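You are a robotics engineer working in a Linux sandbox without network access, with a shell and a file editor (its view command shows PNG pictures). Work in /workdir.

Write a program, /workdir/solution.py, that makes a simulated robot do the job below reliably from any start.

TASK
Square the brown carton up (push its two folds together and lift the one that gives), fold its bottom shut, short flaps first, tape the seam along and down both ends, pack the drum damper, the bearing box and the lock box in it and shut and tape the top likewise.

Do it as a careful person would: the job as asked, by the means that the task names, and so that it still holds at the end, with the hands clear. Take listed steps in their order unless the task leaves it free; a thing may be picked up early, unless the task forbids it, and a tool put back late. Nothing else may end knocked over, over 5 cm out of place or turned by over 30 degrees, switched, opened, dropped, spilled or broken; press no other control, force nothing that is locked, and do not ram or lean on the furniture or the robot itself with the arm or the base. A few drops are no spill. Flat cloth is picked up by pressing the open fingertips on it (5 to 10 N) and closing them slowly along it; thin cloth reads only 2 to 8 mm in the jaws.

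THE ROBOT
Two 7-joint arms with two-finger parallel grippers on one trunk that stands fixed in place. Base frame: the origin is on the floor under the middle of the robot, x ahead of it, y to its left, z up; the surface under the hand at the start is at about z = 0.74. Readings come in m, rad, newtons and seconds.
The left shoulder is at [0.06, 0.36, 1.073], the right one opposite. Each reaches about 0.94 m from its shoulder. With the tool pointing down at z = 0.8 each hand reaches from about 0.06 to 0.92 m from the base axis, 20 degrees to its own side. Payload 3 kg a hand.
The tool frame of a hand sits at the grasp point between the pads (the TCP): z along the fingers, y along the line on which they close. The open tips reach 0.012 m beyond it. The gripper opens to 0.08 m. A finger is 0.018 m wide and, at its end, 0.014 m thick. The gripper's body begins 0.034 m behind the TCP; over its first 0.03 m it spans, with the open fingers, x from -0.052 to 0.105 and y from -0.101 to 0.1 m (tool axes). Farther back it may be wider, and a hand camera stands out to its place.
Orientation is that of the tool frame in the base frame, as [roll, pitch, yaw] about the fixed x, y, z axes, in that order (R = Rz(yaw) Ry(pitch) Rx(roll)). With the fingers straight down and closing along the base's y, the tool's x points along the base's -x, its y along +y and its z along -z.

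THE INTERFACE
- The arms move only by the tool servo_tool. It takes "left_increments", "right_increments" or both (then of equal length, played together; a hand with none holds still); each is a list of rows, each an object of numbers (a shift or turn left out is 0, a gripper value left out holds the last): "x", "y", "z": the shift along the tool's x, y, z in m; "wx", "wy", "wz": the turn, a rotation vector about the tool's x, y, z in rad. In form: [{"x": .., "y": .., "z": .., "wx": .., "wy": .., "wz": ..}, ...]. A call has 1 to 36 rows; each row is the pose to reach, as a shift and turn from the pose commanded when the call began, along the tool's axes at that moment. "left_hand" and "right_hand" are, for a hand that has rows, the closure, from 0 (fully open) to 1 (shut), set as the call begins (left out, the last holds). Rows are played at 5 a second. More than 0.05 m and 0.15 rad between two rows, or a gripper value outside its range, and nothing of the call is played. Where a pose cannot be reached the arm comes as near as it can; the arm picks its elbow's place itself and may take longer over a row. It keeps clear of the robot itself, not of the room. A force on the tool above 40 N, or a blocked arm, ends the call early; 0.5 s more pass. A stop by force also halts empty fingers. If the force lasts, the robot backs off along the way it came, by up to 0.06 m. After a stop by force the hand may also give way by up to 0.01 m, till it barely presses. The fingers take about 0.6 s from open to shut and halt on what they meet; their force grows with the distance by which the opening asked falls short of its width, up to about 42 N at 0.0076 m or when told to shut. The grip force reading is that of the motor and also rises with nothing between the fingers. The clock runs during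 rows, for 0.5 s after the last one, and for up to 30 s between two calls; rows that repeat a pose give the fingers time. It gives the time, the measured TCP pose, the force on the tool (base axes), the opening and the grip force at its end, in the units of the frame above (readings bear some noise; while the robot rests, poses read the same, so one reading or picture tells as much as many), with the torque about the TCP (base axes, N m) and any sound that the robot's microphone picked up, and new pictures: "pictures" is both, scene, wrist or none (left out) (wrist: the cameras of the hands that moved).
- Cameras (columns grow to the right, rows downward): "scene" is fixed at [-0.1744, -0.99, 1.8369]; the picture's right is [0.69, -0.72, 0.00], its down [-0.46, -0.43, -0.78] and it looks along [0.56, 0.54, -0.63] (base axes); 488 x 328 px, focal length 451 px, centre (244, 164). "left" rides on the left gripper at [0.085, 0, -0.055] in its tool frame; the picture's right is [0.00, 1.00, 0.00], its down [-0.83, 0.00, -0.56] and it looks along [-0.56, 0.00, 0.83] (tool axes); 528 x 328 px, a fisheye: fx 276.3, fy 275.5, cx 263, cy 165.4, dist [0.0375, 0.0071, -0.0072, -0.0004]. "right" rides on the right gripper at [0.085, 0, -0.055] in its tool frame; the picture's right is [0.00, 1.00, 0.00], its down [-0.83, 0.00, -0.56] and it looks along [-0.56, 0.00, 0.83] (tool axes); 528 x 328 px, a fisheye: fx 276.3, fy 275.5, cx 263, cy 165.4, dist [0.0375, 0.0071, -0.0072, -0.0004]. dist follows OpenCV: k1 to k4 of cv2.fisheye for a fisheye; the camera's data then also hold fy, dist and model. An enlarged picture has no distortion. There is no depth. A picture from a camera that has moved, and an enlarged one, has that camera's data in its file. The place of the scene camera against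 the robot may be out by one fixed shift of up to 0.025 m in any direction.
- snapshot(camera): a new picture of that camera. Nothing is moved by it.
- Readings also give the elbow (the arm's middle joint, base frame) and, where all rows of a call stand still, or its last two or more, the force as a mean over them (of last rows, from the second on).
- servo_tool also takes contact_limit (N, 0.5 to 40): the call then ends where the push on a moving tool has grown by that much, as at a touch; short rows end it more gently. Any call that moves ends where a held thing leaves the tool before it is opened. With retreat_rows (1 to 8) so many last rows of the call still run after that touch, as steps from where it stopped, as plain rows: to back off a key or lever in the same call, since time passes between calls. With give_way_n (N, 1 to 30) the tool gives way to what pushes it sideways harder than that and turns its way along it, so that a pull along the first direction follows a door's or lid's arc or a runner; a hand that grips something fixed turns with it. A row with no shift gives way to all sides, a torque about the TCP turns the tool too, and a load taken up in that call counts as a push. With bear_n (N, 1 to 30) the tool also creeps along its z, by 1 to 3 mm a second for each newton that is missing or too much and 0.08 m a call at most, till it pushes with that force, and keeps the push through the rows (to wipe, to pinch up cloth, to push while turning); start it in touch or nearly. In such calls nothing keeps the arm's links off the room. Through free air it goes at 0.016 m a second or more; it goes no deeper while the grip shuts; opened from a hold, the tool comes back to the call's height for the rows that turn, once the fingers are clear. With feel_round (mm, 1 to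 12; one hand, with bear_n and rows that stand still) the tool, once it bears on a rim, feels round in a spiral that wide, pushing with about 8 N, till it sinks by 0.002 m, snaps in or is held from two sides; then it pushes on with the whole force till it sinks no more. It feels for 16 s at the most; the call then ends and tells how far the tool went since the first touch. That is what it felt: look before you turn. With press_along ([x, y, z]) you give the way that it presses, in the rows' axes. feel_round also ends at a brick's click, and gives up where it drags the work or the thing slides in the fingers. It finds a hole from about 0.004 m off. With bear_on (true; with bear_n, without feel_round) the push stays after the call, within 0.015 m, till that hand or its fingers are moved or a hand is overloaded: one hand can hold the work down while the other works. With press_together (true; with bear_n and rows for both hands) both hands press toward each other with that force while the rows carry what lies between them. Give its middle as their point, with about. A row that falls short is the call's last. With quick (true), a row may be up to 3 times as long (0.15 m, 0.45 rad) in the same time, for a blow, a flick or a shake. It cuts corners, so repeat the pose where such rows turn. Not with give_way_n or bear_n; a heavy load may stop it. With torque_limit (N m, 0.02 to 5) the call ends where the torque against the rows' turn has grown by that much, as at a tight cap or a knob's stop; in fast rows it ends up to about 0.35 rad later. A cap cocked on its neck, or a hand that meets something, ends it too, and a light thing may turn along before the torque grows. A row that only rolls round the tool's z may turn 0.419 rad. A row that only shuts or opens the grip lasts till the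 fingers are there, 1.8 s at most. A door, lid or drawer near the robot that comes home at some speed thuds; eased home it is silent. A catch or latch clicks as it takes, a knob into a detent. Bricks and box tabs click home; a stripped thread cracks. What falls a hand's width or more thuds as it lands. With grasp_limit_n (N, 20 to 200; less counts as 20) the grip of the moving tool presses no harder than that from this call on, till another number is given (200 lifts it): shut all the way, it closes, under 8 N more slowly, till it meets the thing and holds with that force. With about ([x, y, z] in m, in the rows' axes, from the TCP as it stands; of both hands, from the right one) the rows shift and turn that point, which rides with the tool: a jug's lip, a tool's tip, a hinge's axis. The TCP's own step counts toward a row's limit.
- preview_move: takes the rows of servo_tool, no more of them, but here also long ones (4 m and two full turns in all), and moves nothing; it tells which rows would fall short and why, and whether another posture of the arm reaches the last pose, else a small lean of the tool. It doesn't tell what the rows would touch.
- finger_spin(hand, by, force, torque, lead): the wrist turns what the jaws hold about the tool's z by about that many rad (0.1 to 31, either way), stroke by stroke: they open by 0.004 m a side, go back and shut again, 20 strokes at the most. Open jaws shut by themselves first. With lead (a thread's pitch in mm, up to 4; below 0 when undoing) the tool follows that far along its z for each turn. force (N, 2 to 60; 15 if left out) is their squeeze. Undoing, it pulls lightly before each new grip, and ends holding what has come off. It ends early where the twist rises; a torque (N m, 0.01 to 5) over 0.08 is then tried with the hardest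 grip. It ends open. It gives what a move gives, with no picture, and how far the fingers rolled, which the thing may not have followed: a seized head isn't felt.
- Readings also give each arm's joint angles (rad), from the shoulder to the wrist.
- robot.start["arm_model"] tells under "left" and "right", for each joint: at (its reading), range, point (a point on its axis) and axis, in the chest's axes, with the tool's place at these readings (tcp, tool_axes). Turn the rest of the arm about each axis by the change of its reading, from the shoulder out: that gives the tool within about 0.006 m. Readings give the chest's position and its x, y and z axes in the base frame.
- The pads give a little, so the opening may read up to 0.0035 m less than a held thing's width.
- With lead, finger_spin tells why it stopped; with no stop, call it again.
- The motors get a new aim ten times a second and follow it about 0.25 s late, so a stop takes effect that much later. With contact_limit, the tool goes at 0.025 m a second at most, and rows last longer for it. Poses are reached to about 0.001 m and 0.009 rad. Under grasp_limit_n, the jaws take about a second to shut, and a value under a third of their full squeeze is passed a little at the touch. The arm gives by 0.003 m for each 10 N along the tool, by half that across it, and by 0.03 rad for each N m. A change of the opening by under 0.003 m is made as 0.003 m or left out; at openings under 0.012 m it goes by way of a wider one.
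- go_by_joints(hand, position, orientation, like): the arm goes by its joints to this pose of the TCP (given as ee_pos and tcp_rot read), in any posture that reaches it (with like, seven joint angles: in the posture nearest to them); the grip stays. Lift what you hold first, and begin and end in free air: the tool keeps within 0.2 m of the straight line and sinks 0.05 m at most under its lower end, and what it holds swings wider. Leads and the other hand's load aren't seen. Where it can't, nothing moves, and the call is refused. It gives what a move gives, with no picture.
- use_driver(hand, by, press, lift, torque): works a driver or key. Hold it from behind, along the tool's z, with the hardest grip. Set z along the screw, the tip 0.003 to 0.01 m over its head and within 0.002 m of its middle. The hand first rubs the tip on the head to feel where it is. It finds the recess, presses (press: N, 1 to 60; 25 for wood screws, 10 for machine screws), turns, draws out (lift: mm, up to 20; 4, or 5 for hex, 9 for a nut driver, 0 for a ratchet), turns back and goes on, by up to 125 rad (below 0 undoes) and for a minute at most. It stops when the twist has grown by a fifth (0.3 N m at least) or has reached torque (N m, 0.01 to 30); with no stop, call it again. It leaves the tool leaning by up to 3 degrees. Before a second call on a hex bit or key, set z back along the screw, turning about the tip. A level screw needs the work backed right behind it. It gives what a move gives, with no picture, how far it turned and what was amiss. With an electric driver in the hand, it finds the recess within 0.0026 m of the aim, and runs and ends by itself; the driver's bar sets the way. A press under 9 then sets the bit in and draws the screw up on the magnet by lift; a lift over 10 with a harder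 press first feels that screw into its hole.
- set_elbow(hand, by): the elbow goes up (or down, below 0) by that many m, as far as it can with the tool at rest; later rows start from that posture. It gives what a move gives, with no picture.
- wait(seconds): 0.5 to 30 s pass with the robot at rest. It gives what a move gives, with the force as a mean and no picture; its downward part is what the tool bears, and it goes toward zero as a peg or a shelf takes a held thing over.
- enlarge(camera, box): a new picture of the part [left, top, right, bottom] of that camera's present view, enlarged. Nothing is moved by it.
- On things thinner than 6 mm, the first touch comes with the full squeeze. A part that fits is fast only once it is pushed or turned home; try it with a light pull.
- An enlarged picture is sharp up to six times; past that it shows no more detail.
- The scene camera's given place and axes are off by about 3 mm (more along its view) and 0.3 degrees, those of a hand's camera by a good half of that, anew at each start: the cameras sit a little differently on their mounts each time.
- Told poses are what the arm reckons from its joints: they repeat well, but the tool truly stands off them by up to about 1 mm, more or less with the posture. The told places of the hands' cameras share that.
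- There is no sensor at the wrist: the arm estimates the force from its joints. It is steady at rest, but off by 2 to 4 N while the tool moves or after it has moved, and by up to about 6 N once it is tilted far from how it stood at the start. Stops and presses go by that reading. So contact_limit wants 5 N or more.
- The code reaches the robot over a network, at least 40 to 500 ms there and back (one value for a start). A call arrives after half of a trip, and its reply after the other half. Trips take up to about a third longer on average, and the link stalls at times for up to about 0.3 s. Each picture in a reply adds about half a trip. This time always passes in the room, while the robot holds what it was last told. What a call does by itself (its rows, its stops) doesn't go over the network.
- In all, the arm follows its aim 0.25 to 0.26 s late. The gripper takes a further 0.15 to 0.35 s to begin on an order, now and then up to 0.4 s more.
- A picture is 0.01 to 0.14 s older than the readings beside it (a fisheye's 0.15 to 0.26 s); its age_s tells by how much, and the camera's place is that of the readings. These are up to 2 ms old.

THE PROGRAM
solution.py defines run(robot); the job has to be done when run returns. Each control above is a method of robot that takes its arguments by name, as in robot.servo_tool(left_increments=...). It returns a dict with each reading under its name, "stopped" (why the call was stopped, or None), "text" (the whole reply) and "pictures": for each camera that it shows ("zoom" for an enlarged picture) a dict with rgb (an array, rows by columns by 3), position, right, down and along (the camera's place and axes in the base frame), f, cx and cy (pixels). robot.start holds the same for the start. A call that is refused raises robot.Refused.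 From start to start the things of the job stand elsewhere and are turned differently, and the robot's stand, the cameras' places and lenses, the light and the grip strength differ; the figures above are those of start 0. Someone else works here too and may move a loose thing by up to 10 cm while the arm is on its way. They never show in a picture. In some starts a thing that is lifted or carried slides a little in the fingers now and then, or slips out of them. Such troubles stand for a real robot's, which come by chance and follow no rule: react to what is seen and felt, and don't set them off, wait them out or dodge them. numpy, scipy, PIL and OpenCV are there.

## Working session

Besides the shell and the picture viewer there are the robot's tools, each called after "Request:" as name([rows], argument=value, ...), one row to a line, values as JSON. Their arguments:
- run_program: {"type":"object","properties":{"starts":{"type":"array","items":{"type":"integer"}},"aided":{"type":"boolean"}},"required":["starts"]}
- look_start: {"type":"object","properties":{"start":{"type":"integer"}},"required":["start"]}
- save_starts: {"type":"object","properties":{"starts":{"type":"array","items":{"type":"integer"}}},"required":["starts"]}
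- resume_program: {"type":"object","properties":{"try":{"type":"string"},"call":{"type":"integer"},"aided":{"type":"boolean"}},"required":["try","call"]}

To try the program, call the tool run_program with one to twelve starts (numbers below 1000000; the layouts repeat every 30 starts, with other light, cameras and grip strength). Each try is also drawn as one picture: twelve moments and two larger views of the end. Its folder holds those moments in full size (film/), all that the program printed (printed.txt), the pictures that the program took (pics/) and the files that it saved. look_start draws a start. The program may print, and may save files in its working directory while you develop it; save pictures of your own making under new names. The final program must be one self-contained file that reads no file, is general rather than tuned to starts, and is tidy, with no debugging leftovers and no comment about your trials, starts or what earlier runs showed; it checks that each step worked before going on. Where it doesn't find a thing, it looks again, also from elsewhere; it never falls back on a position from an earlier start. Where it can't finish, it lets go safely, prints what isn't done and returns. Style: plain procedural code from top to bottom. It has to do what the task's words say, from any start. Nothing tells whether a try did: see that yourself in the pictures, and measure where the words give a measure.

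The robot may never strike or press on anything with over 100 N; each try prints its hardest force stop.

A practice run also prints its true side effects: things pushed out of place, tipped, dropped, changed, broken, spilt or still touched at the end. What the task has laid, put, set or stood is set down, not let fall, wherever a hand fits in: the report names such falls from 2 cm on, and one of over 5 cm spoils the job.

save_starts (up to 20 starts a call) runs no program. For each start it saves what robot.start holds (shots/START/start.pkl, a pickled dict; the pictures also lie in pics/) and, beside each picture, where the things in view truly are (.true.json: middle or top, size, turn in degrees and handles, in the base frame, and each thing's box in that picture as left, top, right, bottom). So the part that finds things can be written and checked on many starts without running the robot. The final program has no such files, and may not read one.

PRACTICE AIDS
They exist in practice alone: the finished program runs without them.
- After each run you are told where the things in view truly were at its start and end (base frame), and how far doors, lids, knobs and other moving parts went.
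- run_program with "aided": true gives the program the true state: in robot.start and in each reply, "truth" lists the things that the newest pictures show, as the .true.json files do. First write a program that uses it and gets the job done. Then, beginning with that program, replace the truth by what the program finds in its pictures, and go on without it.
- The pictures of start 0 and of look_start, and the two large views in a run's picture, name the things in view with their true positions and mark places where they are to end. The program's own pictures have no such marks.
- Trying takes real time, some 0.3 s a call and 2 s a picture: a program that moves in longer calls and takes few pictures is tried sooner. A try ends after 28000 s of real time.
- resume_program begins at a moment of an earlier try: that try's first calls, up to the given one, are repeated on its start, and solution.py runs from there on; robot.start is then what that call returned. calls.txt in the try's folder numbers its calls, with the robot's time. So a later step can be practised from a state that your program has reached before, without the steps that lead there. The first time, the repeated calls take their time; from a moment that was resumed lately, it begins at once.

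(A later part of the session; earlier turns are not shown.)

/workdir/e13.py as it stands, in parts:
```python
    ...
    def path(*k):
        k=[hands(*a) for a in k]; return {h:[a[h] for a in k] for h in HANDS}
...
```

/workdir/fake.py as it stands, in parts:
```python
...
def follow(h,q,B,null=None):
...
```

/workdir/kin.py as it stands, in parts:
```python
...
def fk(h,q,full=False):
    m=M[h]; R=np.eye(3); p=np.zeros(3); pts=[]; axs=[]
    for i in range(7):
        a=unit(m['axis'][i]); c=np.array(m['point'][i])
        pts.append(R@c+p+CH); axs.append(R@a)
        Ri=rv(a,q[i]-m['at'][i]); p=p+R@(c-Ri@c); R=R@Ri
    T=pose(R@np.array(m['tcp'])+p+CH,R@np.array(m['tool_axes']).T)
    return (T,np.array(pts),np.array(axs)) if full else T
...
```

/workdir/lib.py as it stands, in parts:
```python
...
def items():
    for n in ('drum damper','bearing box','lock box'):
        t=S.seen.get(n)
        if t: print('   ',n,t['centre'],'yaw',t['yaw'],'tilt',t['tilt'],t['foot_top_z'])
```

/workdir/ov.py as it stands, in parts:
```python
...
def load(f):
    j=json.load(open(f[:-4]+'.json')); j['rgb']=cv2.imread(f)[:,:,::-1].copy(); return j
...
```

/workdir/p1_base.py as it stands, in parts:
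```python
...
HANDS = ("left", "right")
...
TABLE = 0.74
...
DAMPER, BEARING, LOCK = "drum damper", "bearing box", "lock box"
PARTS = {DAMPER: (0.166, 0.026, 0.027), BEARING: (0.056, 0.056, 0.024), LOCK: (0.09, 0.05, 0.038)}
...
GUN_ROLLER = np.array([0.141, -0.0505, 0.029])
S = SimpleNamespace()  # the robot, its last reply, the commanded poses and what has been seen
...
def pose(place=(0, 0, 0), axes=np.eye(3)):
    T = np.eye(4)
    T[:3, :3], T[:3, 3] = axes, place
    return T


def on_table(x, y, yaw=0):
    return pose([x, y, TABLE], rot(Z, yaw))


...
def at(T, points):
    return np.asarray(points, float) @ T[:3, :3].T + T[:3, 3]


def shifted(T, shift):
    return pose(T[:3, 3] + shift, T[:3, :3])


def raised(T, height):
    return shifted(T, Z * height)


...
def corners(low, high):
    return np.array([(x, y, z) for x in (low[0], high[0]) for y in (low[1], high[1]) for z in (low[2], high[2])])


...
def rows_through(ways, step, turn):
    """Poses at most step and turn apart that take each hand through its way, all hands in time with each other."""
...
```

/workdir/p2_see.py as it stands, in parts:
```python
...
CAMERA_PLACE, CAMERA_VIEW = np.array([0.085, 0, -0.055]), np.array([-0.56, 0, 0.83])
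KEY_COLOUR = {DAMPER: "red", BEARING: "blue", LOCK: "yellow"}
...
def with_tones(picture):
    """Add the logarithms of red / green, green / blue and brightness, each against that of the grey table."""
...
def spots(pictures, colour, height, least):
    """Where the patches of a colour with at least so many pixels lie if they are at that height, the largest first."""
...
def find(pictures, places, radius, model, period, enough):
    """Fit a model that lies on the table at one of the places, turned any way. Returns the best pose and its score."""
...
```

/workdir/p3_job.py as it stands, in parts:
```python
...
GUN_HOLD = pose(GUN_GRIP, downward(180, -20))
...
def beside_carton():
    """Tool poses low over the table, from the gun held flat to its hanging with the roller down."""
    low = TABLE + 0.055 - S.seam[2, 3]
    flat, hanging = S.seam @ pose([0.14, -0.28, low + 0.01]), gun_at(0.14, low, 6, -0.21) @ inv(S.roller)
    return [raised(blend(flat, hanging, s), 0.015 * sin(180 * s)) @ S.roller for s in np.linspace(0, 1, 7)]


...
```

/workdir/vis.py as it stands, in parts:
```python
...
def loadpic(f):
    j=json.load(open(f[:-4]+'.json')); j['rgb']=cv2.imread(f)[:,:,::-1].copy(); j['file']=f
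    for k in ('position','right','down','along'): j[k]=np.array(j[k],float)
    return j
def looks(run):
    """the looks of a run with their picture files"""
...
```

```bash
cd /workdir && cat fake.py; ls; python3 - <<'E'
import pickle,numpy as np
for s in (0,6):
    try:
        st=pickle.load(open('shots/%d/start.pkl'%s,'rb')); print({k:v for k,v in st.items() if k.startswith('chest')})
    except Exception as e: print(e)
E
```

```text
import sys,json,copy,numpy as np
from kin import fk,ik,M
import kin
src=''.join(open(f).read() for f in ('p1_base.py','p2_see.py','p3_job.py'))
g={}; exec(compile(src,'job','exec'),g); globals().update(g)
LO,HI=np.array(M['left']['range']).T
def follow(h,q,B,null=None):
    A=fk(h,q); d,a=apart(A,B); n=max(1,int(np.ceil(max(d/0.02,a/4))))
    for j in range(n):
        T=blend(A,B,(j+1)/n)
        for k in range(3):
            C,P,W=fk(h,q,True)
            e=np.r_[T[:3,3]-C[:3,3],0.3*Rotation.from_matrix(T[:3,:3]@C[:3,:3].T).as_rotvec()]
            J=np.vstack([np.cross(W,C[:3,3]-P).T,0.3*W.T])
            free=np.ones(7)
            for r in range(2):
                Jp=(J*free).T@np.linalg.inv((J*free)@J.T+1e-5*np.eye(6)); dq=Jp@e
                hit=(q+dq<LO)|(q+dq>HI)
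                if not hit.any(): break
                free[hit]=0
            if null is not None: dq+=(np.eye(7)-Jp@J)@null(q)
            q=np.clip(q+dq*min(1,0.3/max(abs(dq).max(),1e-9)),LO,HI)
    return q
import os; TRACE=os.environ.get('TRACE')
class Fake:
    class Refused(Exception): pass
    def __init__(s):
        s.q={h:np.array(M[h]['at']) for h in HANDS}; s.cmd={h:fk(h,s.q[h]) for h in HANDS}; s.w={h:0.08 for h in HANDS}; s.t=0; s.start=s.reply(); s.worst={}
    def reply(s):
        r=dict(stopped=None,text='heard: '+('rip snap' if getattr(s,'cut',0) else 'rip rip'),time=s.t)
        for h in HANDS:
            T=s.cmd[h]; r.update({h+'_ee_pos':T[:3,3],h+'_tcp_rot':Rotation.from_matrix(T[:3,:3]).as_euler('xyz'),h+'_contact_force':np.array([0,10*SIDE[h],0]),h+'_gripper_width':s.w[h],h+'_gripper_force':30,h+'_joint angles':s.q[h]})
        return r
    def servo_tool(s,**k):
        fr=sys._getframe(1)
        while fr.f_code.co_name in ('move','play','go','travel','roll','set_jaws','lift_to'): fr=fr.f_back
        s.cut=fr.f_code.co_name=='lay_tape' and 'lean' in fr.f_locals
        where='%s:%d'%(fr.f_code.co_name,fr.f_lineno-OFF); n=0
        for h in HANDS:
            if h+'_hand' in k:
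                s.w[h]=0.08*(1-k[h+'_hand'])
                if s.w[h]==0: s.w[h]={'grip_gun':0.022,'carry_by_flap':0.003}.get(fr.f_code.co_name,PARTS.get(fr.f_locals.get('name'),(0,0))[1])
            A=s.cmd[h]; rows=k.get(h+'_increments',[]); n=max(n,len(rows)); bad=None
            for r in rows:
                B=A@pose([r['x'],r['y'],r['z']],Rotation.from_rotvec([r['wx'],r['wy'],r['wz']]).as_matrix())
                d,a=apart(s.cmd[h],B); assert d<=0.05 and a<=8.59,(where,d,a)
                q0=s.q[h]; q=s.q[h]=follow(h,q0,B); s.cmd[h]=B
                m=np.minimum(q-LO-0.45*(np.arange(7)==3),HI-q); T,P,W=fk(h,q,True); e=apart(T,B)[0]; jump=abs(q-q0).max()
                low=hand_points(B,s.w[h])[:,2].min()-TABLE; arm=min(P[3][2]-0.07,P[4][2]-0.06)-TABLE
                sc=min(m.min()-0.12,(0.002-e)*100,0.4-jump,(arm-0.06)*5)
                if sc<0 and (bad is None or sc<bad[0]): bad=(sc,'%s %s q%d margin %.2f err %.3f jump %.2f arm %.2f'%(where,h,m.argmin()+1,m.min(),e,jump,arm),np.round(q,2).tolist(),np.round(B[:3,3],3).tolist())
            if rows and TRACE and where.startswith(TRACE): print('      T',where,h,np.round(s.q[h],2).tolist())
            if bad: print('   ',*bad[1:])
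        s.t+=n*0.2+0.7; return s.reply()
    def go_by_joints(s,hand,position,orientation,like):
        q0=s.q[hand]; s.q[hand]=follow(hand,np.array(like),pose(position,Rotation.from_euler('xyz',orientation).as_matrix()))
        if TRACE: print('      J',hand,np.round(q0,2),np.round(like,2),np.round(s.q[hand],2))
        s.t+=2; return s.reply()
    def set_elbow(s,hand,by):
        for i in range(40): s.q[hand]=follow(hand,s.q[hand],s.cmd[hand],lambda q:np.array([0,0,-0.1*np.clip(q[2],-.5,.5),0,0,0,0]))
        s.t+=2; return s.reply()
OFF=len((open('p1_base.py').read()+open('p2_see.py').read()).split('\n'))-1
def trial(flat,parts,gun,edge=0.545,left=0.485,last=99):
    r=Fake(); g['look']=lambda hands=HANDS:[None]
    def table(p): S.edge=edge; S.left_edge=left
    g['see_table']=table; g['see_slide']=lambda p:0.0
    st={'n':0}
    def see_flat(p):
        st['n']+=1
        return on_table(*flat[:2],flat[2]+90)@pose([0,-0.075,0]) if st['n']<3 else on_table(S.spot[0],S.spot[1]-0.075)
    g['see_flat']=see_flat; g['see_gun']=lambda p:on_table(*gun)
    g['see_part']=lambda p,name,near=None: near or SimpleNamespace(name=name,size=PARTS[name],pose=on_table(*parts[list(PARTS).index(name)]))
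    g['see_carton']=lambda p,c:c; g['see_inside']=lambda p,n:True; g['see_tape']=lambda p:True
    def named(n,f):
        def h():
            if last!=99 and n.startswith('packing'): S.carton=SimpleNamespace(pose=pose([0.66,-0.08,0.7925]),shear=0,short=0,long=[-70,-70],lower=90)
            f()
            if n.startswith('clearing'): print('   staged',[(np.round(p.pose[:2,3],2).tolist(),round(bearing_of(p.pose[:3,0]))) for p in S.parts.values()])
        return h
    steps=STEPS; g['STEPS']=[(n,named(n,f)) for i,(n,f) in enumerate(STEPS) if last==99 or i in last]
    if last!=99: S.carton=SimpleNamespace(pose=pose([0.66,-0.08,0.7925]),shear=0,short=0,long=[-70,-70],lower=90)
    g['run'](r); print('   time',round(r.t))
L={0:((.75,-.13,-108),[(.66,.07,12),(.70,.17,-73),(.86,.17,8)],(.84,-.57,10)),
1:((.74,-.18,-121),[(.71,.01,-8),(.69,.2,-69),(.84,.21,-35)],(.75,-.52,-8)),
3:((.67,-.14,-85),[(.8,.06,2),(.72,.18,-51),(.91,.15,-16)],(.84,-.54,24),0.587),
6:((.69,-.17,-63),[(.76,.06,-41),(.61,.15,-84),(.79,.18,-11)],(.76,-.5,6)),
10:((.72,-.1,-112),[(.74,.06,-6),(.6,.1,-89),(.69,.23,-33)],(.73,-.56,17)),
12:((.73,-.17,-83),[(.67,.03,7),(.63,.16,-90),(.9,.09,-24)],(.78,-.6,-5)),
18:((.71,-.17,-97),[(.75,.07,-37),(.6,.06,-100),(.75,.21,-23)],(.78,-.6,-5)),
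19:((.65,-.23,-64),[(.67,-.07,6),(.66,.09,-50),(.87,-.05,-1)],(.78,-.62,-5),0.545,0.38)}
if __name__=='__main__':
    for a in sys.argv[1:]:
        print('start',a); trial(*L[int(a.rstrip('p'))],last=(0,1,2,8,9,10) if a.endswith('p') else 99)
aid.py
brief.sh
e1.py
e10.py
e11.py
e12.py
e13.py
e14.py
e15.py
e16.py
e17.py
e18.py
e19.py
e2.py
e3.py
e4.py
e5.py
e6.py
e7.py
e8.py
e9.py
ev.py
fake.py
final_v1.py
gun.py
kin.py
lib.py
mk.sh
mk2.sh
mk3.py
mkx.py
mont.py
ov.py
p1_base.py
p2_see.py
p3_job.py
p3_job_047.py
p3_job_048b.py
pics
runs
shots
solution.py
start0
t1.py
t2.py
v
vis.py
x1.py
x2.py
x3.py
{'chest position': [-0.0001, 0.0001, 1.073], 'chest axes': [[1.0, -0.0004, 0.0], [0.0004, 1.0, 0.0], [0.0, 0.0, 1.0]]}
{'chest position': [0.0, 0.0001, 1.0731], 'chest axes': [[1.0, -0.0004, 0.0], [0.0004, 1.0, 0.0], [0.0, 0.0, 1.0]]}
```

```bash
cd /workdir && cat > v/fore.py <<'E'
import sys; sys.path.insert(0,'/workdir')
from fake import *
np.set_printoptions(precision=3,suppress=True,linewidth=200)
def tr(gun,seam,q0):
    S.gun=on_table(*gun); S.seam=pose(seam); S.roller=pose(-GUN_ROLLER)@GUN_HOLD
    T=S.gun@GUN_HOLD; q=follow('right',np.array(q0),T); S.aim={'right':T}
    lane=beside_carton()
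    rows=rows_through({'right':[raised(T,0.035)]+lane+[shifted(lane[-1],S.seam[:3,1]*0.21)]},0.03,7)
    for i,r in enumerate(rows):
        q0=q; q=follow('right',q,r['right']); T,P,W=fk('right',q,True)
        print(i+1,T[:3,3],'z',T[:3,2],'elbow',P[3],'wrist',P[5],P[6],q.round(2),'jump %.2f'%abs(q-q0).max())
tr((0.762,-0.497,6),(0.658,-0.067,0.74+0.076+0.101+0.002),[-0.16, 0.31, -0.09, 1.94, 0.03, 0.9, -0.37])
E
python3 v/fore.py; grep -n "gun #" runs/055_start36/seen.txt | head -5; ls runs/055_start36/pics | sed -n 1,200p | tr '\n' ' ' | cut -c1-1500
```

```text
1 [ 0.723 -0.518  0.787] z [ 0.34   0.036 -0.94 ] elbow [ 0.323 -0.44   1.25 ] wrist [ 0.58  -0.482  0.956] [ 0.689 -0.522  0.88 ] [-0.33  0.74  0.11  1.89  0.26  0.19 -0.61] jump 0.04
2 [ 0.723 -0.518  0.804] z [ 0.34   0.036 -0.94 ] elbow [ 0.316 -0.437  1.261] wrist [ 0.58  -0.483  0.974] [ 0.689 -0.522  0.898] [-0.32  0.7   0.1   1.9   0.26  0.22 -0.6 ] jump 0.04
3 [ 0.71  -0.493  0.804] z [ 0.341  0.031 -0.94 ] elbow [ 0.312 -0.424  1.271] wrist [ 0.565 -0.459  0.973] [ 0.676 -0.496  0.898] [-0.28  0.66  0.1   1.98  0.27  0.17 -0.56] jump 0.08
4 [ 0.696 -0.467  0.804] z [ 0.341  0.027 -0.94 ] elbow [ 0.307 -0.411  1.28 ] wrist [ 0.551 -0.435  0.973] [ 0.662 -0.47   0.898] [-0.23  0.63  0.08  2.06  0.28  0.12 -0.52] jump 0.07
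5 [ 0.683 -0.441  0.804] z [ 0.341  0.022 -0.94 ] elbow [ 0.303 -0.397  1.288] wrist [ 0.536 -0.411  0.972] [ 0.649 -0.444  0.898] [-0.17  0.6   0.07  2.12  0.29  0.08 -0.47] jump 0.07
6 [ 0.67  -0.416  0.804] z [ 0.342  0.018 -0.94 ] elbow [ 0.299 -0.382  1.295] wrist [ 0.522 -0.387  0.972] [ 0.635 -0.418  0.898] [-0.11  0.57  0.05  2.18  0.3   0.05 -0.42] jump 0.06
7 [ 0.656 -0.39   0.805] z [ 0.342  0.013 -0.94 ] elbow [ 0.294 -0.366  1.301] wrist [ 0.507 -0.364  0.971] [ 0.622 -0.392  0.899] [-0.04  0.54  0.03  2.24  0.32  0.01 -0.37] jump 0.07
8 [ 0.643 -0.365  0.805] z [ 0.342  0.009 -0.94 ] elbow [ 0.289 -0.349  1.306] wrist [ 0.493 -0.341  0.971] [ 0.609 -0.366  0.899] [ 0.05  0.52 -0.    2.29  0.34 -0.01 -0.32] jump 0.08
9 [ 0.629 -0.339  0.805] z [ 0.342  0.004 -0.94 ] elbow [ 0.283 -0.332  1.31 ] wrist [ 0.478 -0.318  0.97 ] [ 0.595 -0.34   0.899] [ 0.14  0.5  -0.04  2.33  0.36 -0.04 -0.26] jump 0.09
10 [ 0.616 -0.314  0.805] z [ 0.342  0.    -0.94 ] elbow [ 0.276 -0.314  1.314] wrist [ 0.464 -0.295  0.97 ] [ 0.582 -0.313  0.899] [ 0.24  0.49 -0.08  2.37  0.38 -0.06 -0.21] jump 0.10
11 [ 0.62  -0.3    0.821] z [ 0.284  0.047 -0.958] elbow [ 0.264 -0.314  1.324] wrist [ 0.479 -0.29   0.996] [ 0.592 -0.305  0.917] [ 0.26  0.44 -0.09  2.33  0.41  0.09 -0.15] jump 0.14
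12 [ 0.625 -0.287  0.838] z [ 0.228  0.098 -0.969] elbow [ 0.255 -0.316  1.331] wrist [ 0.494 -0.285  1.021] [ 0.602 -0.296  0.935] [ 0.26  0.4  -0.1   2.29  0.44  0.22 -0.09] jump 0.14
13 [ 0.629 -0.273  0.854] z [ 0.174  0.153 -0.973] elbow [ 0.249 -0.318  1.336] wrist [ 0.509 -0.282  1.044] [ 0.612 -0.288  0.952] [ 0.26  0.38 -0.09  2.24  0.46  0.35 -0.02] jump 0.13
14 [ 0.638 -0.264  0.87 ] z [ 0.125  0.212 -0.969] elbow [ 0.247 -0.321  1.338] wrist [ 0.527 -0.284  1.065] [ 0.625 -0.285  0.967] [ 0.25  0.37 -0.09  2.18  0.5   0.48  0.03] jump 0.13
15 [ 0.647 -0.255  0.887] z [ 0.079  0.272 -0.959] elbow [ 0.247 -0.324  1.338] wrist [ 0.546 -0.287  1.085] [ 0.639 -0.282  0.982] [ 0.23  0.37 -0.09  2.11  0.53  0.6   0.09] jump 0.12
16 [ 0.655 -0.246  0.903] z [ 0.039  0.335 -0.941] elbow [ 0.249 -0.326  1.337] wrist [ 0.563 -0.29   1.103] [ 0.651 -0.279  0.997] [ 0.21  0.38 -0.08  2.05  0.57  0.72  0.15] jump 0.11
17 [ 0.667 -0.241  0.916] z [ 0.003  0.399 -0.917] elbow [ 0.256 -0.33   1.332] wrist [ 0.583 -0.299  1.117] [ 0.667 -0.281  1.008] [ 0.18  0.4  -0.08  1.97  0.61  0.82  0.2 ] jump 0.11
18 [ 0.679 -0.237  0.93 ] z [-0.026  0.463 -0.886] elbow [ 0.263 -0.333  1.327] wrist [ 0.601 -0.308  1.129] [ 0.682 -0.283  1.018] [ 0.16  0.42 -0.07  1.89  0.66  0.93  0.26] jump 0.10
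19 [ 0.691 -0.233  0.943] z [-0.05   0.526 -0.849] elbow [ 0.271 -0.337  1.321] wrist [ 0.619 -0.317  1.139] [ 0.696 -0.286  1.028] [ 0.13  0.45 -0.07  1.81  0.71  1.02  0.33] jump 0.09
20 [ 0.704 -0.234  0.953] z [-0.067  0.587 -0.807] elbow [ 0.282 -0.343  1.312] wrist [ 0.637 -0.331  1.144] [ 0.711 -0.293  1.033] [ 0.1   0.5  -0.06  1.73  0.76  1.11  0.39] jump 0.09
21 [ 0.718 -0.235  0.962] z [-0.077  0.646 -0.759] elbow [ 0.293 -0.349  1.302] wrist [ 0.654 -0.345  1.147] [ 0.726 -0.299  1.038] [ 0.07  0.54 -0.05  1.65  0.81  1.19  0.45] jump 0.08
22 [ 0.732 -0.235  0.972] z [-0.081  0.703 -0.707] elbow [ 0.303 -0.355  1.291] wrist [ 0.669 -0.359  1.148] [ 0.74  -0.306  1.042] [ 0.04  0.59 -0.05  1.57  0.86  1.25  0.52] jump 0.08
23 [ 0.746 -0.241  0.976] z [-0.078  0.755 -0.651] elbow [ 0.314 -0.363  1.278] wrist [ 0.683 -0.376  1.144] [ 0.754 -0.316  1.041] [ 0.    0.64 -0.04  1.49  0.91  1.32  0.59] jump 0.08
24 [ 0.76  -0.246  0.98 ] z [-0.068  0.803 -0.592] elbow [ 0.325 -0.371  1.264] wrist [ 0.696 -0.393  1.138] [ 0.767 -0.326  1.039] [-0.03  0.69 -0.03  1.42  0.97  1.37  0.66] jump 0.07
25 [ 0.774 -0.251  0.984] z [-0.051  0.846 -0.53 ] elbow [ 0.334 -0.379  1.25 ] wrist [ 0.707 -0.408  1.13 ] [ 0.779 -0.336  1.037] [-0.07  0.74 -0.01  1.35  1.03  1.41  0.74] jump 0.08
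26 [ 0.787 -0.26   0.982] z [-0.028  0.884 -0.468] elbow [ 0.342 -0.388  1.235] wrist [ 0.715 -0.425  1.117] [ 0.79  -0.348  1.029] [-0.1   0.8   0.    1.29  1.08  1.44  0.81] jump 0.07
27 [ 0.8   -0.268  0.981] z [ 0.001  0.915 -0.404] elbow [ 0.35  -0.397  1.219] wrist [ 0.723 -0.44   1.104] [ 0.799 -0.36   1.021] [-0.13  0.85  0.02  1.23  1.14  1.46  0.88] jump 0.07
28 [ 0.812 -0.277  0.98 ] z [ 0.036  0.94  -0.34 ] elbow [ 0.356 -0.405  1.204] wrist [ 0.728 -0.454  1.09 ] [ 0.809 -0.371  1.014] [-0.16  0.9   0.03  1.17  1.19  1.48  0.95] jump 0.08
29 [ 0.812 -0.247  0.98 ] z [ 0.036  0.94  -0.34 ] elbow [ 0.355 -0.393  1.208] wrist [ 0.728 -0.424  1.09 ] [ 0.809 -0.341  1.014] [-0.12  0.89  0.05  1.2   1.21  1.43  0.96] jump 0.05
30 [ 0.812 -0.217  0.98 ] z [ 0.036  0.94  -0.34 ] elbow [ 0.355 -0.381  1.211] wrist [ 0.728 -0.394  1.089] [ 0.809 -0.311  1.014] [-0.09  0.88  0.06  1.22  1.22  1.39  0.96] jump 0.04
31 [ 0.812 -0.187  0.98 ] z [ 0.036  0.94  -0.34 ] elbow [ 0.355 -0.369  1.213] wrist [ 0.728 -0.365  1.089] [ 0.809 -0.281  1.014] [-0.05  0.87  0.07  1.23  1.23  1.34  0.97] jump 0.04
32 [ 0.812 -0.157  0.98 ] z [ 0.036  0.94  -0.34 ] elbow [ 0.355 -0.358  1.212] wrist [ 0.727 -0.335  1.088] [ 0.809 -0.251  1.014] [-0.02  0.88  0.09  1.23  1.25  1.3   0.98] jump 0.04
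33 [ 0.812 -0.127  0.98 ] z [ 0.036  0.94  -0.34 ] elbow [ 0.356 -0.346  1.21 ] wrist [ 0.727 -0.305  1.087] [ 0.809 -0.221  1.014] [0.02 0.88 0.1  1.22 1.26 1.26 0.99] jump 0.04
34 [ 0.812 -0.097  0.98 ] z [ 0.036  0.94  -0.34 ] elbow [ 0.357 -0.333  1.206] wrist [ 0.726 -0.276  1.086] [ 0.809 -0.191  1.014] [0.06 0.9  0.11 1.2  1.26 1.22 1.01] jump 0.04
35 [ 0.812 -0.067  0.98 ] z [ 0.036  0.94  -0.34 ] elbow [ 0.358 -0.321  1.201] wrist [ 0.725 -0.246  1.084] [ 0.809 -0.161  1.014] [0.1  0.91 0.12 1.17 1.27 1.18 1.03] jump 0.04
3:   gun #4 true [0.762, -0.5] 6 err [-2.5, 2.9] mm 0.3 deg
20:   gun #112 true [0.762, -0.5] 6 err [-2.3, 2.2] mm 0.6 deg
23:   gun #126 true [0.762, -0.497] 7 err [-2.1, 1.4] mm 0.2 deg
24:   gun #129 true [0.762, -0.497] 7 err [-2.0, 1.2] mm -0.1 deg
31:   gun #178 true [0.763, -0.497] 7 err [-2.2, 2.1] mm 0.5 deg
000_left.json 000_left.png 000_right.json 000_right.png 000_scene.json 000_scene.png 003_left.json 003_left.png 004_right.json 004_right.png 009_left.json 009_left.png 025_left.json 025_left.png 042_left.json 042_left.png 043_right.json 043_right.png 055_left.json 055_left.png 056_right.json 056_right.png 077_left.json 077_left.png 078_right.json 078_right.png 091_left.json 091_left.png 092_right.json 092_right.png 101_left.json 101_left.png 102_right.json 102_right.png 113_left.json 113_left.png 114_right.json 114_right.png 139_right.json 139_right.png 145_right.json 145_right.png 147_right.json 147_right.png 155_right.json 155_right.png 158_right.json 158_right.png 164_right.json 164_right.png 166_right.json 166_right.png 168_right.json 168_right.png 171_right.json 171_right.png 173_right.json 173_right.png 200_right.json 200_right.png 202_right.json 202_right.png 205_right.json 205_right.png 213_right.json 213_right.png 218_left.json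 218_left.png 219_right.json 219_right.png 236_right.json 236_right.png 242_right.json 242_right.png 244_right.json 244_right.png 246_right.json 246_right.png 248_right.json 248_right.png 250_right.json 250_right.png 277_right.json 277_right.png 279_right.json 279_right.png 281_right.json 281_right.png 290_right.json 290_right.png 294_left.json 294_left.png 295_right.json 295_right.png 312_right.json 312_right.png 318_right.json 318_right.png 320_right.json 320_right.png 322_right.json 322_right.png 324_right.json 324_right.png 326_right.json 3
```

```bash
cd /workdir && grep -h "would meet" runs/05*/moves.txt runs/04*/moves.txt | cut -c1-330 | head -20
```

```text
#282 t602 experiment:1497 l [0.5487, -0.0312, 0.8587] F[-3.0, 2.0, 3.0] w0.0793 r [0.673, -0.125, 0.8908] F[2.0, -0.0, 3.0] w0.0800 left hand out of reach, approached as far as the arm can: row 1 (row 1: the arm would meet the other arm; short by 0.005 m and 0.0 rad)
#272 t594 experiment:1492 l [0.5486, -0.0304, 0.8578] F[-4.0, 2.0, 3.0] w0.0793 r [0.6729, -0.1258, 0.8902] F[4.0, 1.0, 4.0] w0.0800 left hand out of reach, approached as far as the arm can: row 19 (row 19: the arm would meet the other arm; short by 0.005 m and 0.0 rad)
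#280 t494 fold_short_flaps:700 l [0.5585, -0.0358, 0.8858] F[0.0, 1.0, 1.0] w0.0800 left hand out of reach, approached as far as the arm can: row 3 (row 3: the arm would meet the other arm; short by 0.01 m and 0.0 rad)
#281 t494 lift_to:225 l [0.5585, -0.0354, 0.889] F[1.0, 1.0, 0.0] w0.0800 r [0.6647, -0.1253, 0.896] F[1.0, 3.0, 0.0] w0.0799 left hand out of reach, approached as far as the arm can: row 1 (row 1: the arm would meet the other arm; short by 0.029 m and 0.0 rad)
#283 t497 lift_to:225 l [0.5583, -0.0358, 0.9132] F[2.0, 1.0, 1.0] w0.0800 r [0.6649, -0.1265, 0.9255] F[-1.0, 1.0, -1.0] w0.0800 left hand out of reach, approached as far as the arm can: row 1 (row 1: the arm would meet the other arm; short by 0.009 m and 0.0 rad)
#272 t594 fold_short_flaps:941 l [0.549, -0.0309, 0.8586] F[-4.0, 2.0, 3.0] w0.0793 r [0.6735, -0.1252, 0.8915] F[5.0, 1.0, 4.0] w0.0800 left hand out of reach, approached as far as the arm can: row 19 (row 19: the arm would meet the other arm; short by 0.005 m and 0.0 rad)
```

```bash
cd /workdir && sed -n '/== packing the lock box/,$p' runs/055_start32/moves.txt | cut -c1-200 | head -70; sed -n '/== packing the lock box/,$p' runs/055_start32/seen.txt | cut -c1-200
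```

```text
== packing the lock box
#239 t471 pick_up:677 l [0.7229, 0.398, 0.9892] F[0.0, -1.0, 2.0] w0.0797
#240 t473 pick_up:678 l [0.7232, 0.3982, 0.9111] F[1.0, -2.0, 1.0] w0.0797
#243 t477 pick_up:689 l [0.6841, 0.3991, 0.8103] F[0.0, -2.0, 2.0] w0.0717
#244 t479 pick_up:690 l [0.6842, 0.3981, 0.7699] F[1.0, -2.0, 2.0] w0.0717
#245 t481 set_jaws:219 l [0.6841, 0.3981, 0.7698] F[1.0, -2.0, 2.0] w0.0486
#246 t483 lower_into_carton:1057 l [0.6835, 0.3984, 0.9062] F[-0.0, -0.0, 1.0] w0.0374 stopped in row 6 (left hand): the held thing left the tool; the commanded pose is now the measured one
#247 t484 lift_to:244 l [0.6836, 0.3986, 0.9825] F[2.0, 0.0, 1.0] w0.0000
#248 t487 stand_by:552 l [0.6144, 0.1106, 1.1002] F[1.0, 0.0, 0.0] w0.0797 r [0.6137, -0.2703, 1.0997] F[-0.0, 1.0, 1.0] w0.0800
#255 t492 stand_by:552 r [0.6138, -0.2703, 1.0997] F[0.0, 1.0, 1.0] w0.0800
#256 t495 search_part:662 l [0.5497, 0.2006, 1.0996] F[0.0, -1.0, 0.0] w0.0797
#260 t500 pick_up:677 l [0.6694, 0.4014, 0.9903] F[1.0, -1.0, -1.0] w0.0797
#261 t501 pick_up:678 l [0.6698, 0.4013, 0.9117] F[1.0, -0.0, 1.0] w0.0797
#264 t506 pick_up:677 l [0.6706, 0.4003, 0.9896] F[0.0, -0.0, -1.0] w0.0797
#265 t508 pick_up:678 l [0.6711, 0.4002, 0.9114] F[0.0, 1.0, 1.0] w0.0797
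#268 t511 pick_up:677 l [0.677, 0.4199, 0.9902] F[1.0, 0.0, 0.0] w0.0797
#269 t513 pick_up:678 l [0.6763, 0.419, 0.9112] F[0.0, -0.0, -1.0] w0.0797
#272 t516 pick_up:689 l [0.6874, 0.4584, 0.811] F[1.0, -0.0, 0.0] w0.0717
#273 t519 pick_up:690 l [0.6874, 0.4587, 0.7705] F[1.0, -1.0, 1.0] w0.0717
#274 t522 set_jaws:219 l [0.6874, 0.4587, 0.7706] F[1.0, -1.0, 1.0] w0.0000
#275 t524 set_jaws:219 l [0.6874, 0.4588, 0.7706] F[1.0, -1.0, 1.0] w0.0717
#276 t525 lift_to:244 l [0.6865, 0.4589, 0.8792] F[2.0, 0.0, -0.0] w0.0717
#277 t527 pick_up:677 l [0.6764, 0.4195, 0.9895] F[2.0, -0.0, 0.0] w0.0717
#278 t529 pick_up:678 l [0.6765, 0.4189, 0.9116] F[1.0, 1.0, 0.0] w0.0797
#281 t532 pick_up:689 l [0.6872, 0.4596, 0.8117] F[0.0, 0.0, 1.0] w0.0717
#282 t535 pick_up:690 l [0.6873, 0.4591, 0.7707] F[-1.0, -1.0, 1.0] w0.0717
#283 t537 set_jaws:219 l [0.6873, 0.4591, 0.7707] F[-1.0, -1.0, 1.0] w0.0000
#284 t540 set_jaws:219 l [0.6872, 0.4591, 0.7706] F[-1.0, -1.0, 1.0] w0.0723
#285 t541 lift_to:244 l [0.6863, 0.4588, 0.8793] F[1.0, -1.0, -1.0] w0.0723
#286 t543 pick_up:677 l [0.676, 0.4199, 0.9893] F[-0.0, 1.0, -2.0] w0.0723
#287 t545 pick_up:678 l [0.6769, 0.419, 0.9111] F[-0.0, 0.0, -0.0] w0.0800
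#290 t548 pick_up:689 l [0.6875, 0.4594, 0.8109] F[-1.0, 0.0, 0.0] w0.0720
#291 t551 pick_up:690 l [0.6874, 0.4593, 0.7706] F[-0.0, -0.0, 1.0] w0.0720
#292 t553 set_jaws:219 l [0.6874, 0.4593, 0.7706] F[-0.0, -1.0, 1.0] w0.0000
#293 t555 set_jaws:219 l [0.6874, 0.4594, 0.7707] F[-0.0, -0.0, 1.0] w0.0720
#294 t556 lift_to:244 l [0.6866, 0.4601, 0.8792] F[1.0, 0.0, -1.0] w0.0720
#295 t558 let_go:1301 l [0.6899, 0.4687, 0.9482] F[2.0, 0.0, -0.0] w0.0720 r [0.6133, -0.2774, 1.1691] F[-1.0, -0.0, -0.0] w0.0800
#296 t559 lift_to:244 l [0.6894, 0.4682, 1.0491] F[0.0, -0.0, -2.0] w0.0720
#297 t561 let_go:1311 l [0.6895, 0.4681, 1.0493] F[-0.0, -0.0, -1.0] w0.0800 r [0.6131, -0.2776, 1.169] F[-1.0, 0.0, 0.0] w0.0800
== packing the lock box #238 t468
   part #242 lock box true [0.72, 0.4] 0 err [1.3, 0.9] mm 0.6 deg
  ! #246 ['lower_into_carton:1057', 'pack:1072'] stopped in row 6 (left hand): the held thing left the tool; the commanded pose is now the measured one
   carton #251 [0.6545, -0.0802] yaw -0.9 shear -0.04 long [-72.0, -70.0] dz 0.0001 tip 0.0 short [0.4, 0.0] other [90.1, 90.0, 89.8, 89.8] | SEEN [0.656, -0.0782] yaw -1.2 shear -0.03 long [-70.0, -7
   inside #254 lock box False ([0.004, 0.481, -0.058], -17.0, 90) seen False
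   part #259 lock box true [0.67, 0.403] -17 err [1.6, -2.8] mm -4.2 deg
   part #263 lock box true [0.67, 0.403] -17 err [1.3, -1.3] mm 0.7 deg
   part #267 lock box true [0.67, 0.403] -17 err [7.1, 18.1] mm 1.4 deg
   part #271 lock box true [0.67, 0.403] -17 err [6.9, 17.7] mm 1.4 deg
   part #280 lock box true [0.67, 0.403] -17 err [6.9, 18.1] mm 1.7 deg
   part #289 lock box true [0.67, 0.403] -17 err [7.1, 18.5] mm 2.0 deg
```

```bash
cd /workdir && cat vis.py ev.py | cut -c1-220
```

```text
import re,json,glob,numpy as np,cv2
def loadpic(f):
    j=json.load(open(f[:-4]+'.json')); j['rgb']=cv2.imread(f)[:,:,::-1].copy(); j['file']=f
    for k in ('position','right','down','along'): j[k]=np.array(j[k],float)
    return j
def looks(run):
    """the looks of a run with their picture files"""
    L=json.load(open('runs/%s/looks.json'%run)); fs=sorted(glob.glob('runs/%s/pics/*_left.png'%run)+glob.glob('runs/%s/pics/*_right.png'%run))
    meta=[(f,np.array(json.load(open(f[:-4]+'.json'))['position'])) for f in fs]; i=0
    for l in L:
        l['files']=[]; l['run']=run
        for h,p in zip(l['hands'],l['pos']):
            j=i
            while j<len(meta) and not (meta[j][0].endswith(h+'.png') and np.abs(meta[j][1]-p).max()<6e-4 and not meta[j][0].endswith('000_%s.png'%h)): j+=1
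            if j<len(meta): l['files'].append(meta[j][0]); i=j+1
    txt=open('runs/%s/seen.txt'%run).read().split('\n')
    for n,l in enumerate(L):
        nxt=L[n+1]['call'] if n+1<len(L) else 1e9; l['true']={}
        for line in txt:
            m=re.match(r'   (flat|gun|part|carton|inside) #(\d+) (drum damper|bearing box|lock box)? ?(.*)',line)
            if m and l['call']<=int(m[2])<nxt:
                body=m[4].split(' | ')[0]; nums=[float(x) for x in re.findall(r'-?\d+\.?\d*',body.replace('None','nan'))]
                key=m[3] if m[1]=='part' else m[1]
                if m[1]=='inside': l['true'][key]=(m[3],body.startswith('True'))
                elif body.startswith('None'): l['true'][key]=None
                elif m[1]=='carton': sh=re.search(r'short \[(.*?)\]',body)[1].split(','); sh=[float(x) for x in sh if 'None' not in x]; l['true'][key]=nums[:6]+[min(sh) if sh else None]
                else: l['true'][key]=nums[-6:-3] if 'err' in body and 0 else nums[:3]
    return [l for l in L if len(l['files'])==len(l['hands'])]
RUNS=[r.split('/')[1] for r in sorted(glob.glob('runs/*/looks.json')) if r[5:8]>='045']
"""offline vision check: python3 ev.py WHAT [runs...]"""
import sys,time,copy
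from vis import *
exec(''.join(open(f).read() for f in ('p1_base.py','p2_see.py','p3_job.py')))
a=open('aid.py').read(); exec(a[a.index('def true_carton'):a.index('def both')]); r3=lambda v,n=3: np.round(np.asarray(v,float),n).tolist()
Q=[]; _fit=fit
def fit(*a): r=_fit(*a); Q.append(round(float(r[2]),2)); return r
what=sys.argv[1]; runs=[r for r in RUNS if len(sys.argv)<3 or any(k in r for k in sys.argv[2:])]
def conv(t):
    o={n:[*t[n]['centre'][:2],t[n]['yaw']] for n in PARTS if n in t}
    if 'red tape gun' in t: o['gun']=[*t['red tape gun']['centre'][:2],t['red tape gun']['yaw']]
    c=t.get('brown carton')
    if c: T=on_table(*c['centre'][:2],c['yaw']+90)@pose([0,-0.075,0]); o['flat']=[*T[:2,3],c['yaw']+90]
    return o
def cases():
    for run in runs:
        for l in looks(run): yield l
    if len(sys.argv)<3 or '031' in sys.argv[2:]:
        for d in sorted(glob.glob('runs/031_start*')):
            t=json.load(open(d+'/truth.json')); t=t.get('things',t) if isinstance(t,dict) else t
            yield dict(run=d[5:],call=1,step='finding',files=sorted(glob.glob(d+'/pics/001_[lr]*.png')),true=conv({x['name']:x for x in (t if isinstance(t,list) else t.values())}),carton=None,hands=['left','right'])
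E_=[]; BY={}
import os
def pics(l):
    out=[loadpic(f) for f in l['files']]
    if 'tools' in l and not os.environ.get('TOLD'):
        for h,p in zip(l['hands'],out): p['position']=at(np.array(l['tools'][HANDS.index(h)]),CAMERA_PLACE)
    return [with_tones(p) for p in out]
def report(l,tag,T,V,period,lim,t0):
    if V is None or T is None:
        if (V is None)!=(T is None): print(l['run'],l['files'][0][-13:],tag,'true',T is not None and r3(T[:2,3]),'seen',V is not None and r3(V[:2,3]),Q)
        return
    e=[*((V-T)[:2,3]*1000),wrap(bearing_of(V[:3,0])-bearing_of(T[:3,0]),period)]; E_.append([*e,max(Q),time.process_time()-t0]); BY.setdefault(l['run'][1:].replace('_start','/'),[]).append(e[:3])
    if np.hypot(*e[:2])>lim or abs(e[2])>lim: print(l['run'],l['files'][0][-13:],tag,r3(T[:2,3]),'err',r3(e,1),Q)
for l in cases():
    k=l['step'][:6]; t=l['true']; two=len(l['files'])==2; P=lambda:pics(l); Q.clear(); t0=time.process_time()
    if what=='table' and k=='findin': see_table(P()); print(l['run'],r3([S.edge,S.left_edge]),end='; ')
    if what=='flat' and (k=='findin' or k=='squari' and not l['carton']):
        c=t.get('flat'); 
        if c: report(l,'flat',on_table(*c),see_flat(P()),360,3,t0)
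    if what in('gun','gunfar') and (k=='findin' and what=='gunfar' or what=='gun' and k=='taping' and 'gun' in t):
        g=t.get('gun'); report(l,'gun',g and on_table(*g),see_gun(P()),360,3 if what=='gun' else 8,t0)
    if what[:4] in('damp','bear','lock') and ((k=='findin') if what.endswith('far') else k in('cleari','packin') and not two):
        n={'damp':DAMPER,'bear':BEARING,'lock':LOCK}[what[:4]]; g=t.get(n); p=P()
        if not g: continue
        v=see_part(p,n)
        if v and v.size!=PARTS[n]: print(l['run'],l['files'][0][-13:],'size',v.size,Q)
        report(l,n,on_table(*g),v and v.pose,90 if n==BEARING else 180,8 if two else 3,t0)
        if v and n==DAMPER and v.pose[0,0]<0: print('   reversed',l['run'],l['files'][0][-13:])
    if what in('carton','moved') and 'carton' in t:
        g=SimpleNamespace(**l['carton']); g.pose=np.array(g.pose); c=t['carton']
        if c:
            tr=copy.deepcopy(g); y0=bearing_of(g.pose[:3,np.argmin(abs(g.pose[2,:2]))]); tr.pose=pose([*c[:2],g.pose[2,3]],rot(Z,wrap(c[2]-y0,90))@g.pose[:3,:3]); tr.shear=c[3]; tr.long=c[4:6]; tr.short=g.short if c[6] i
        if not c: v=see_carton(P(),g); print(l['run'],l['files'][0][-13:],'no carton; seen',v and tell(v),Q); continue
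        if 'packin' in k and l['call']%3: continue
        if what=='moved':
            rs=np.random.RandomState(l['call']); a_=rs.uniform(0,360); g.pose=pose(g.pose[:3,3]+[0.1*cos(a_),0.1*sin(a_),0],rot(Z,rs.uniform(-20,20))@g.pose[:3,:3])
        v=see_carton(P(),g)
        if v is None: print(l['run'],l['files'][0][-13:],k,'NOT SEEN',Q); continue
        e=[*((v.pose-tr.pose)[:2,3]*1000),Rotation.from_matrix(v.pose[:3,:3]@tr.pose[:3,:3].T).as_rotvec(degrees=True)[2],(v.shear-tr.shear)*100,v.short-tr.short,*np.subtract(v.long,tr.long)]
        E_.append([*e,Q[-1],time.process_time()-t0]); BY.setdefault(l['run'][1:].replace('_start','/'),[]).append(e[:3])
        if np.hypot(*e[:2])>3 or abs(e[2])>2 or abs(e[3])>6 or max(map(abs,e[4:]))>12: print(l['run'],l['files'][0][-13:],k,r3(e,1),Q[-1],r3([tr.short,*tr.long],0))
    if what=='inside' and 'inside' in t:
        g=SimpleNamespace(**l['carton']); g.pose=np.array(g.pose); S.carton=g; p=P()
        for n in PARTS:
            i,j=list(PARTS).index(n),list(PARTS).index(t['inside'][0]); tr=i<j or i==j and t['inside'][1]; v=see_inside(p,n); E_.append([tr,v])
            if tr!=v: print(l['run'],l['files'][0][-13:],l['step'],n,tr,v)
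    if what=='tape' and k=='taping' and two and l['carton']:
        g=SimpleNamespace(**l['carton']); g.pose=np.array(g.pose); p=P(); S.carton=see_carton(p,g); print(l['run'][2:],l['files'][0][-12:-9],S.carton and see_tape(p),end='; ')
if E_: np.set_printoptions(precision=2,suppress=True,linewidth=170); E_=np.array(E_,float); print(what,len(E_),'mean',E_.mean(0),'sd',E_.std(0),'\n   min',E_.min(0),'max',E_.max(0))
if BY: print('BY',*['%s %s'%(k,r3(np.mean(v,0),1)) for k,v in BY.items() if k>'47'])
```

```bash
cd /workdir && cat > v/sizes.py <<'E'
import sys,time; sys.path.insert(0,'/workdir')
from vis import *
exec(''.join(open(f).read() for f in ('p1_base.py','p2_see.py','p3_job.py')))
def pics(l):
    out=[loadpic(f) for f in l['files']]
    for h,p in zip(l['hands'],out): p['position']=at(np.array(l['tools'][HANDS.index(h)]),CAMERA_PLACE)
    return [with_tones(p) for p in out]
def scores(P,name):
    length,width,height=PARTS[name]; places=spots(P,KEY_COLOUR[name],TABLE+height/2,15); o=[]
    for size in dict.fromkeys([(length, width, height), (length, height, width), (height, width, length)]):
        box = corners((-size[0] / 2, -size[1] / 2, 0), (size[0] / 2, size[1] / 2, size[2]))
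        o.append(find(P, places, 0.1, {"part": [box]}, 180, 0.5))
    m=max(x[1] for x in o) or 1
    return ['%.3f %s'%(x[1]/m,None if x[0] is None else np.round(x[0][:2,3],3)) for x in o]
if __name__=='__main__':
  for run in sys.argv[1:]:
    for l in looks(run):
        for n in (LOCK,BEARING):
            if n in l['true'] and l['true'][n] and n in l['truth']: print(run,l['call'],l['step'][:8],len(l['files']),n,l['truth'][n]['tilt'] if 'tilt' in l['truth'][n] else '',l['true'][n],scores(pics(l),n))
E
python3 v/sizes.py 055_start32 055_start35 054_start14
```

```text
(no output)
```

```bash
cd /workdir && python3 - <<'E'
from vis import *
L=json.load(open('runs/055_start32/looks.json')); print(len(L), len(looks('055_start32')))
for l in looks('055_start32')[:5]: print(l['call'],l['true'].keys(),list(l['truth'])[:3])
print(L[1]['pos'], L[1]['hands'])
import glob
for f in sorted(glob.glob('runs/055_start32/pics/0[0-3]*json')): print(f, json.load(open(f))['position'])
E
```

```text
33 0
[[0.7818985280347069, 0.029603429040309784, 0.9926284219609397]] ['left']
runs/055_start32/pics/000_left.json [0.4927, 0.2346, 1.0806]
runs/055_start32/pics/000_right.json [0.3912, -0.2014, 1.0838]
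runs/055_start32/pics/000_scene.json [0.699, -1.055, 1.5839]
runs/055_start32/pics/003_left.json [0.4651, 0.2016, 1.1536]
runs/055_start32/pics/004_right.json [0.4663, -0.3589, 1.1544]
runs/055_start32/pics/010_left.json [0.7824, 0.0307, 0.9914]
runs/055_start32/pics/027_left.json [0.9044, 0.1189, 0.9912]
```

```bash
cd /workdir && sed -i 's/\.max()<6e-4/.max()<3.6e-3/' vis.py && python3 v/sizes.py 055_start32 055_start35 054_start14 | cut -c1-220
```

```text
055_start32 4 finding  2 lock box 0 [0.836, 0.126, -9.0] ['1.000 [0.841 0.123]', '0.851 [0.835 0.122]', '0.778 [0.811 0.129]']
055_start32 4 finding  2 bearing box 0 [0.663, 0.214, -69.0] ['1.000 [0.666 0.212]', '0.465 [0.657 0.212]', '0.465 [0.657 0.212]']
055_start32 21 clearing 1 lock box 0 [0.836, 0.126, 171.0] ['1.000 [0.837 0.127]', '0.000 None', '0.000 None']
055_start32 223 packing  1 bearing box 0 [0.663, 0.214, 21.0] ['1.000 [0.663 0.214]', '0.000 None', '0.000 None']
055_start32 242 packing  1 lock box 0 [0.72, 0.4, 0.0] ['1.000 [0.721 0.401]', '0.000 None', '0.642 [0.742 0.401]']
055_start32 259 packing  2 lock box 90 [0.67, 0.403, -17.0] ['0.768 [0.69  0.422]', '0.748 [0.683 0.417]', '1.000 [0.672 0.4  ]']
055_start32 263 packing  1 lock box 90 [0.67, 0.403, -17.0] ['0.586 [0.684 0.392]', '0.479 [0.681 0.393]', '1.000 [0.671 0.402]']
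055_start32 267 packing  1 lock box 90 [0.67, 0.403, -17.0] ['1.000 [0.677 0.421]', '0.507 [0.677 0.421]', '0.925 [0.672 0.404]']
055_start32 271 packing  1 lock box 90 [0.67, 0.403, -17.0] ['0.989 [0.677 0.421]', '0.496 [0.676 0.421]', '1.000 [0.672 0.404]']
055_start32 280 packing  1 lock box 90 [0.67, 0.403, -17.0] ['0.981 [0.677 0.421]', '0.543 [0.674 0.419]', '1.000 [0.672 0.404]']
055_start32 289 packing  1 lock box 90 [0.67, 0.403, -17.0] ['0.985 [0.677 0.421]', '0.486 [0.676 0.421]', '1.000 [0.673 0.404]']
055_start35 4 finding  2 lock box 0 [0.716, 0.246, 17.0] ['1.000 [0.719 0.246]', '0.743 [0.715 0.244]', '0.750 [0.691 0.24 ]']
055_start35 4 finding  2 bearing box 0 [0.594, 0.165, -99.0] ['1.000 [0.595 0.165]', '0.446 [0.589 0.165]', '0.446 [0.589 0.165]']
055_start35 21 clearing 1 bearing box 0 [0.594, 0.165, -9.0] ['1.000 [0.594 0.165]', '0.000 None', '0.000 None']
055_start35 221 packing  1 bearing box 0 [0.601, 0.281, -1.0] ['1.000 [0.601 0.282]', '0.000 None', '0.000 None']
055_start35 230 packing  1 bearing box 0 [0.589, 0.357, -1.0] ['1.000 [0.59 0.36]', '0.724 [0.59  0.344]', '0.724 [0.59  0.344]']
055_start35 234 packing  1 bearing box 0 [0.589, 0.357, -1.0] ['1.000 [0.59  0.355]', '0.000 None', '0.000 None']
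055_start35 252 packing  1 lock box 0 [0.716, 0.246, 17.0] ['1.000 [0.716 0.247]', '0.732 [0.72  0.242]', '0.000 None']
054_start14 4 finding  2 lock box 0 [0.818, 0.191, -10.0] ['1.000 [0.817 0.192]', '0.804 [0.813 0.192]', '0.683 [0.792 0.193]']
054_start14 4 finding  2 bearing box 0 [0.657, 0.199, -57.0] ['1.000 [0.658 0.201]', '0.401 [0.647 0.199]', '0.401 [0.647 0.199]']
054_start14 212 packing  1 bearing box 0 [0.657, 0.199, 33.0] ['1.000 [0.657 0.201]', '0.000 None', '0.000 None']
054_start14 230 packing  1 lock box 0 [0.818, 0.191, -10.0] ['1.000 [0.817 0.189]', '0.000 None', '0.000 None']
```

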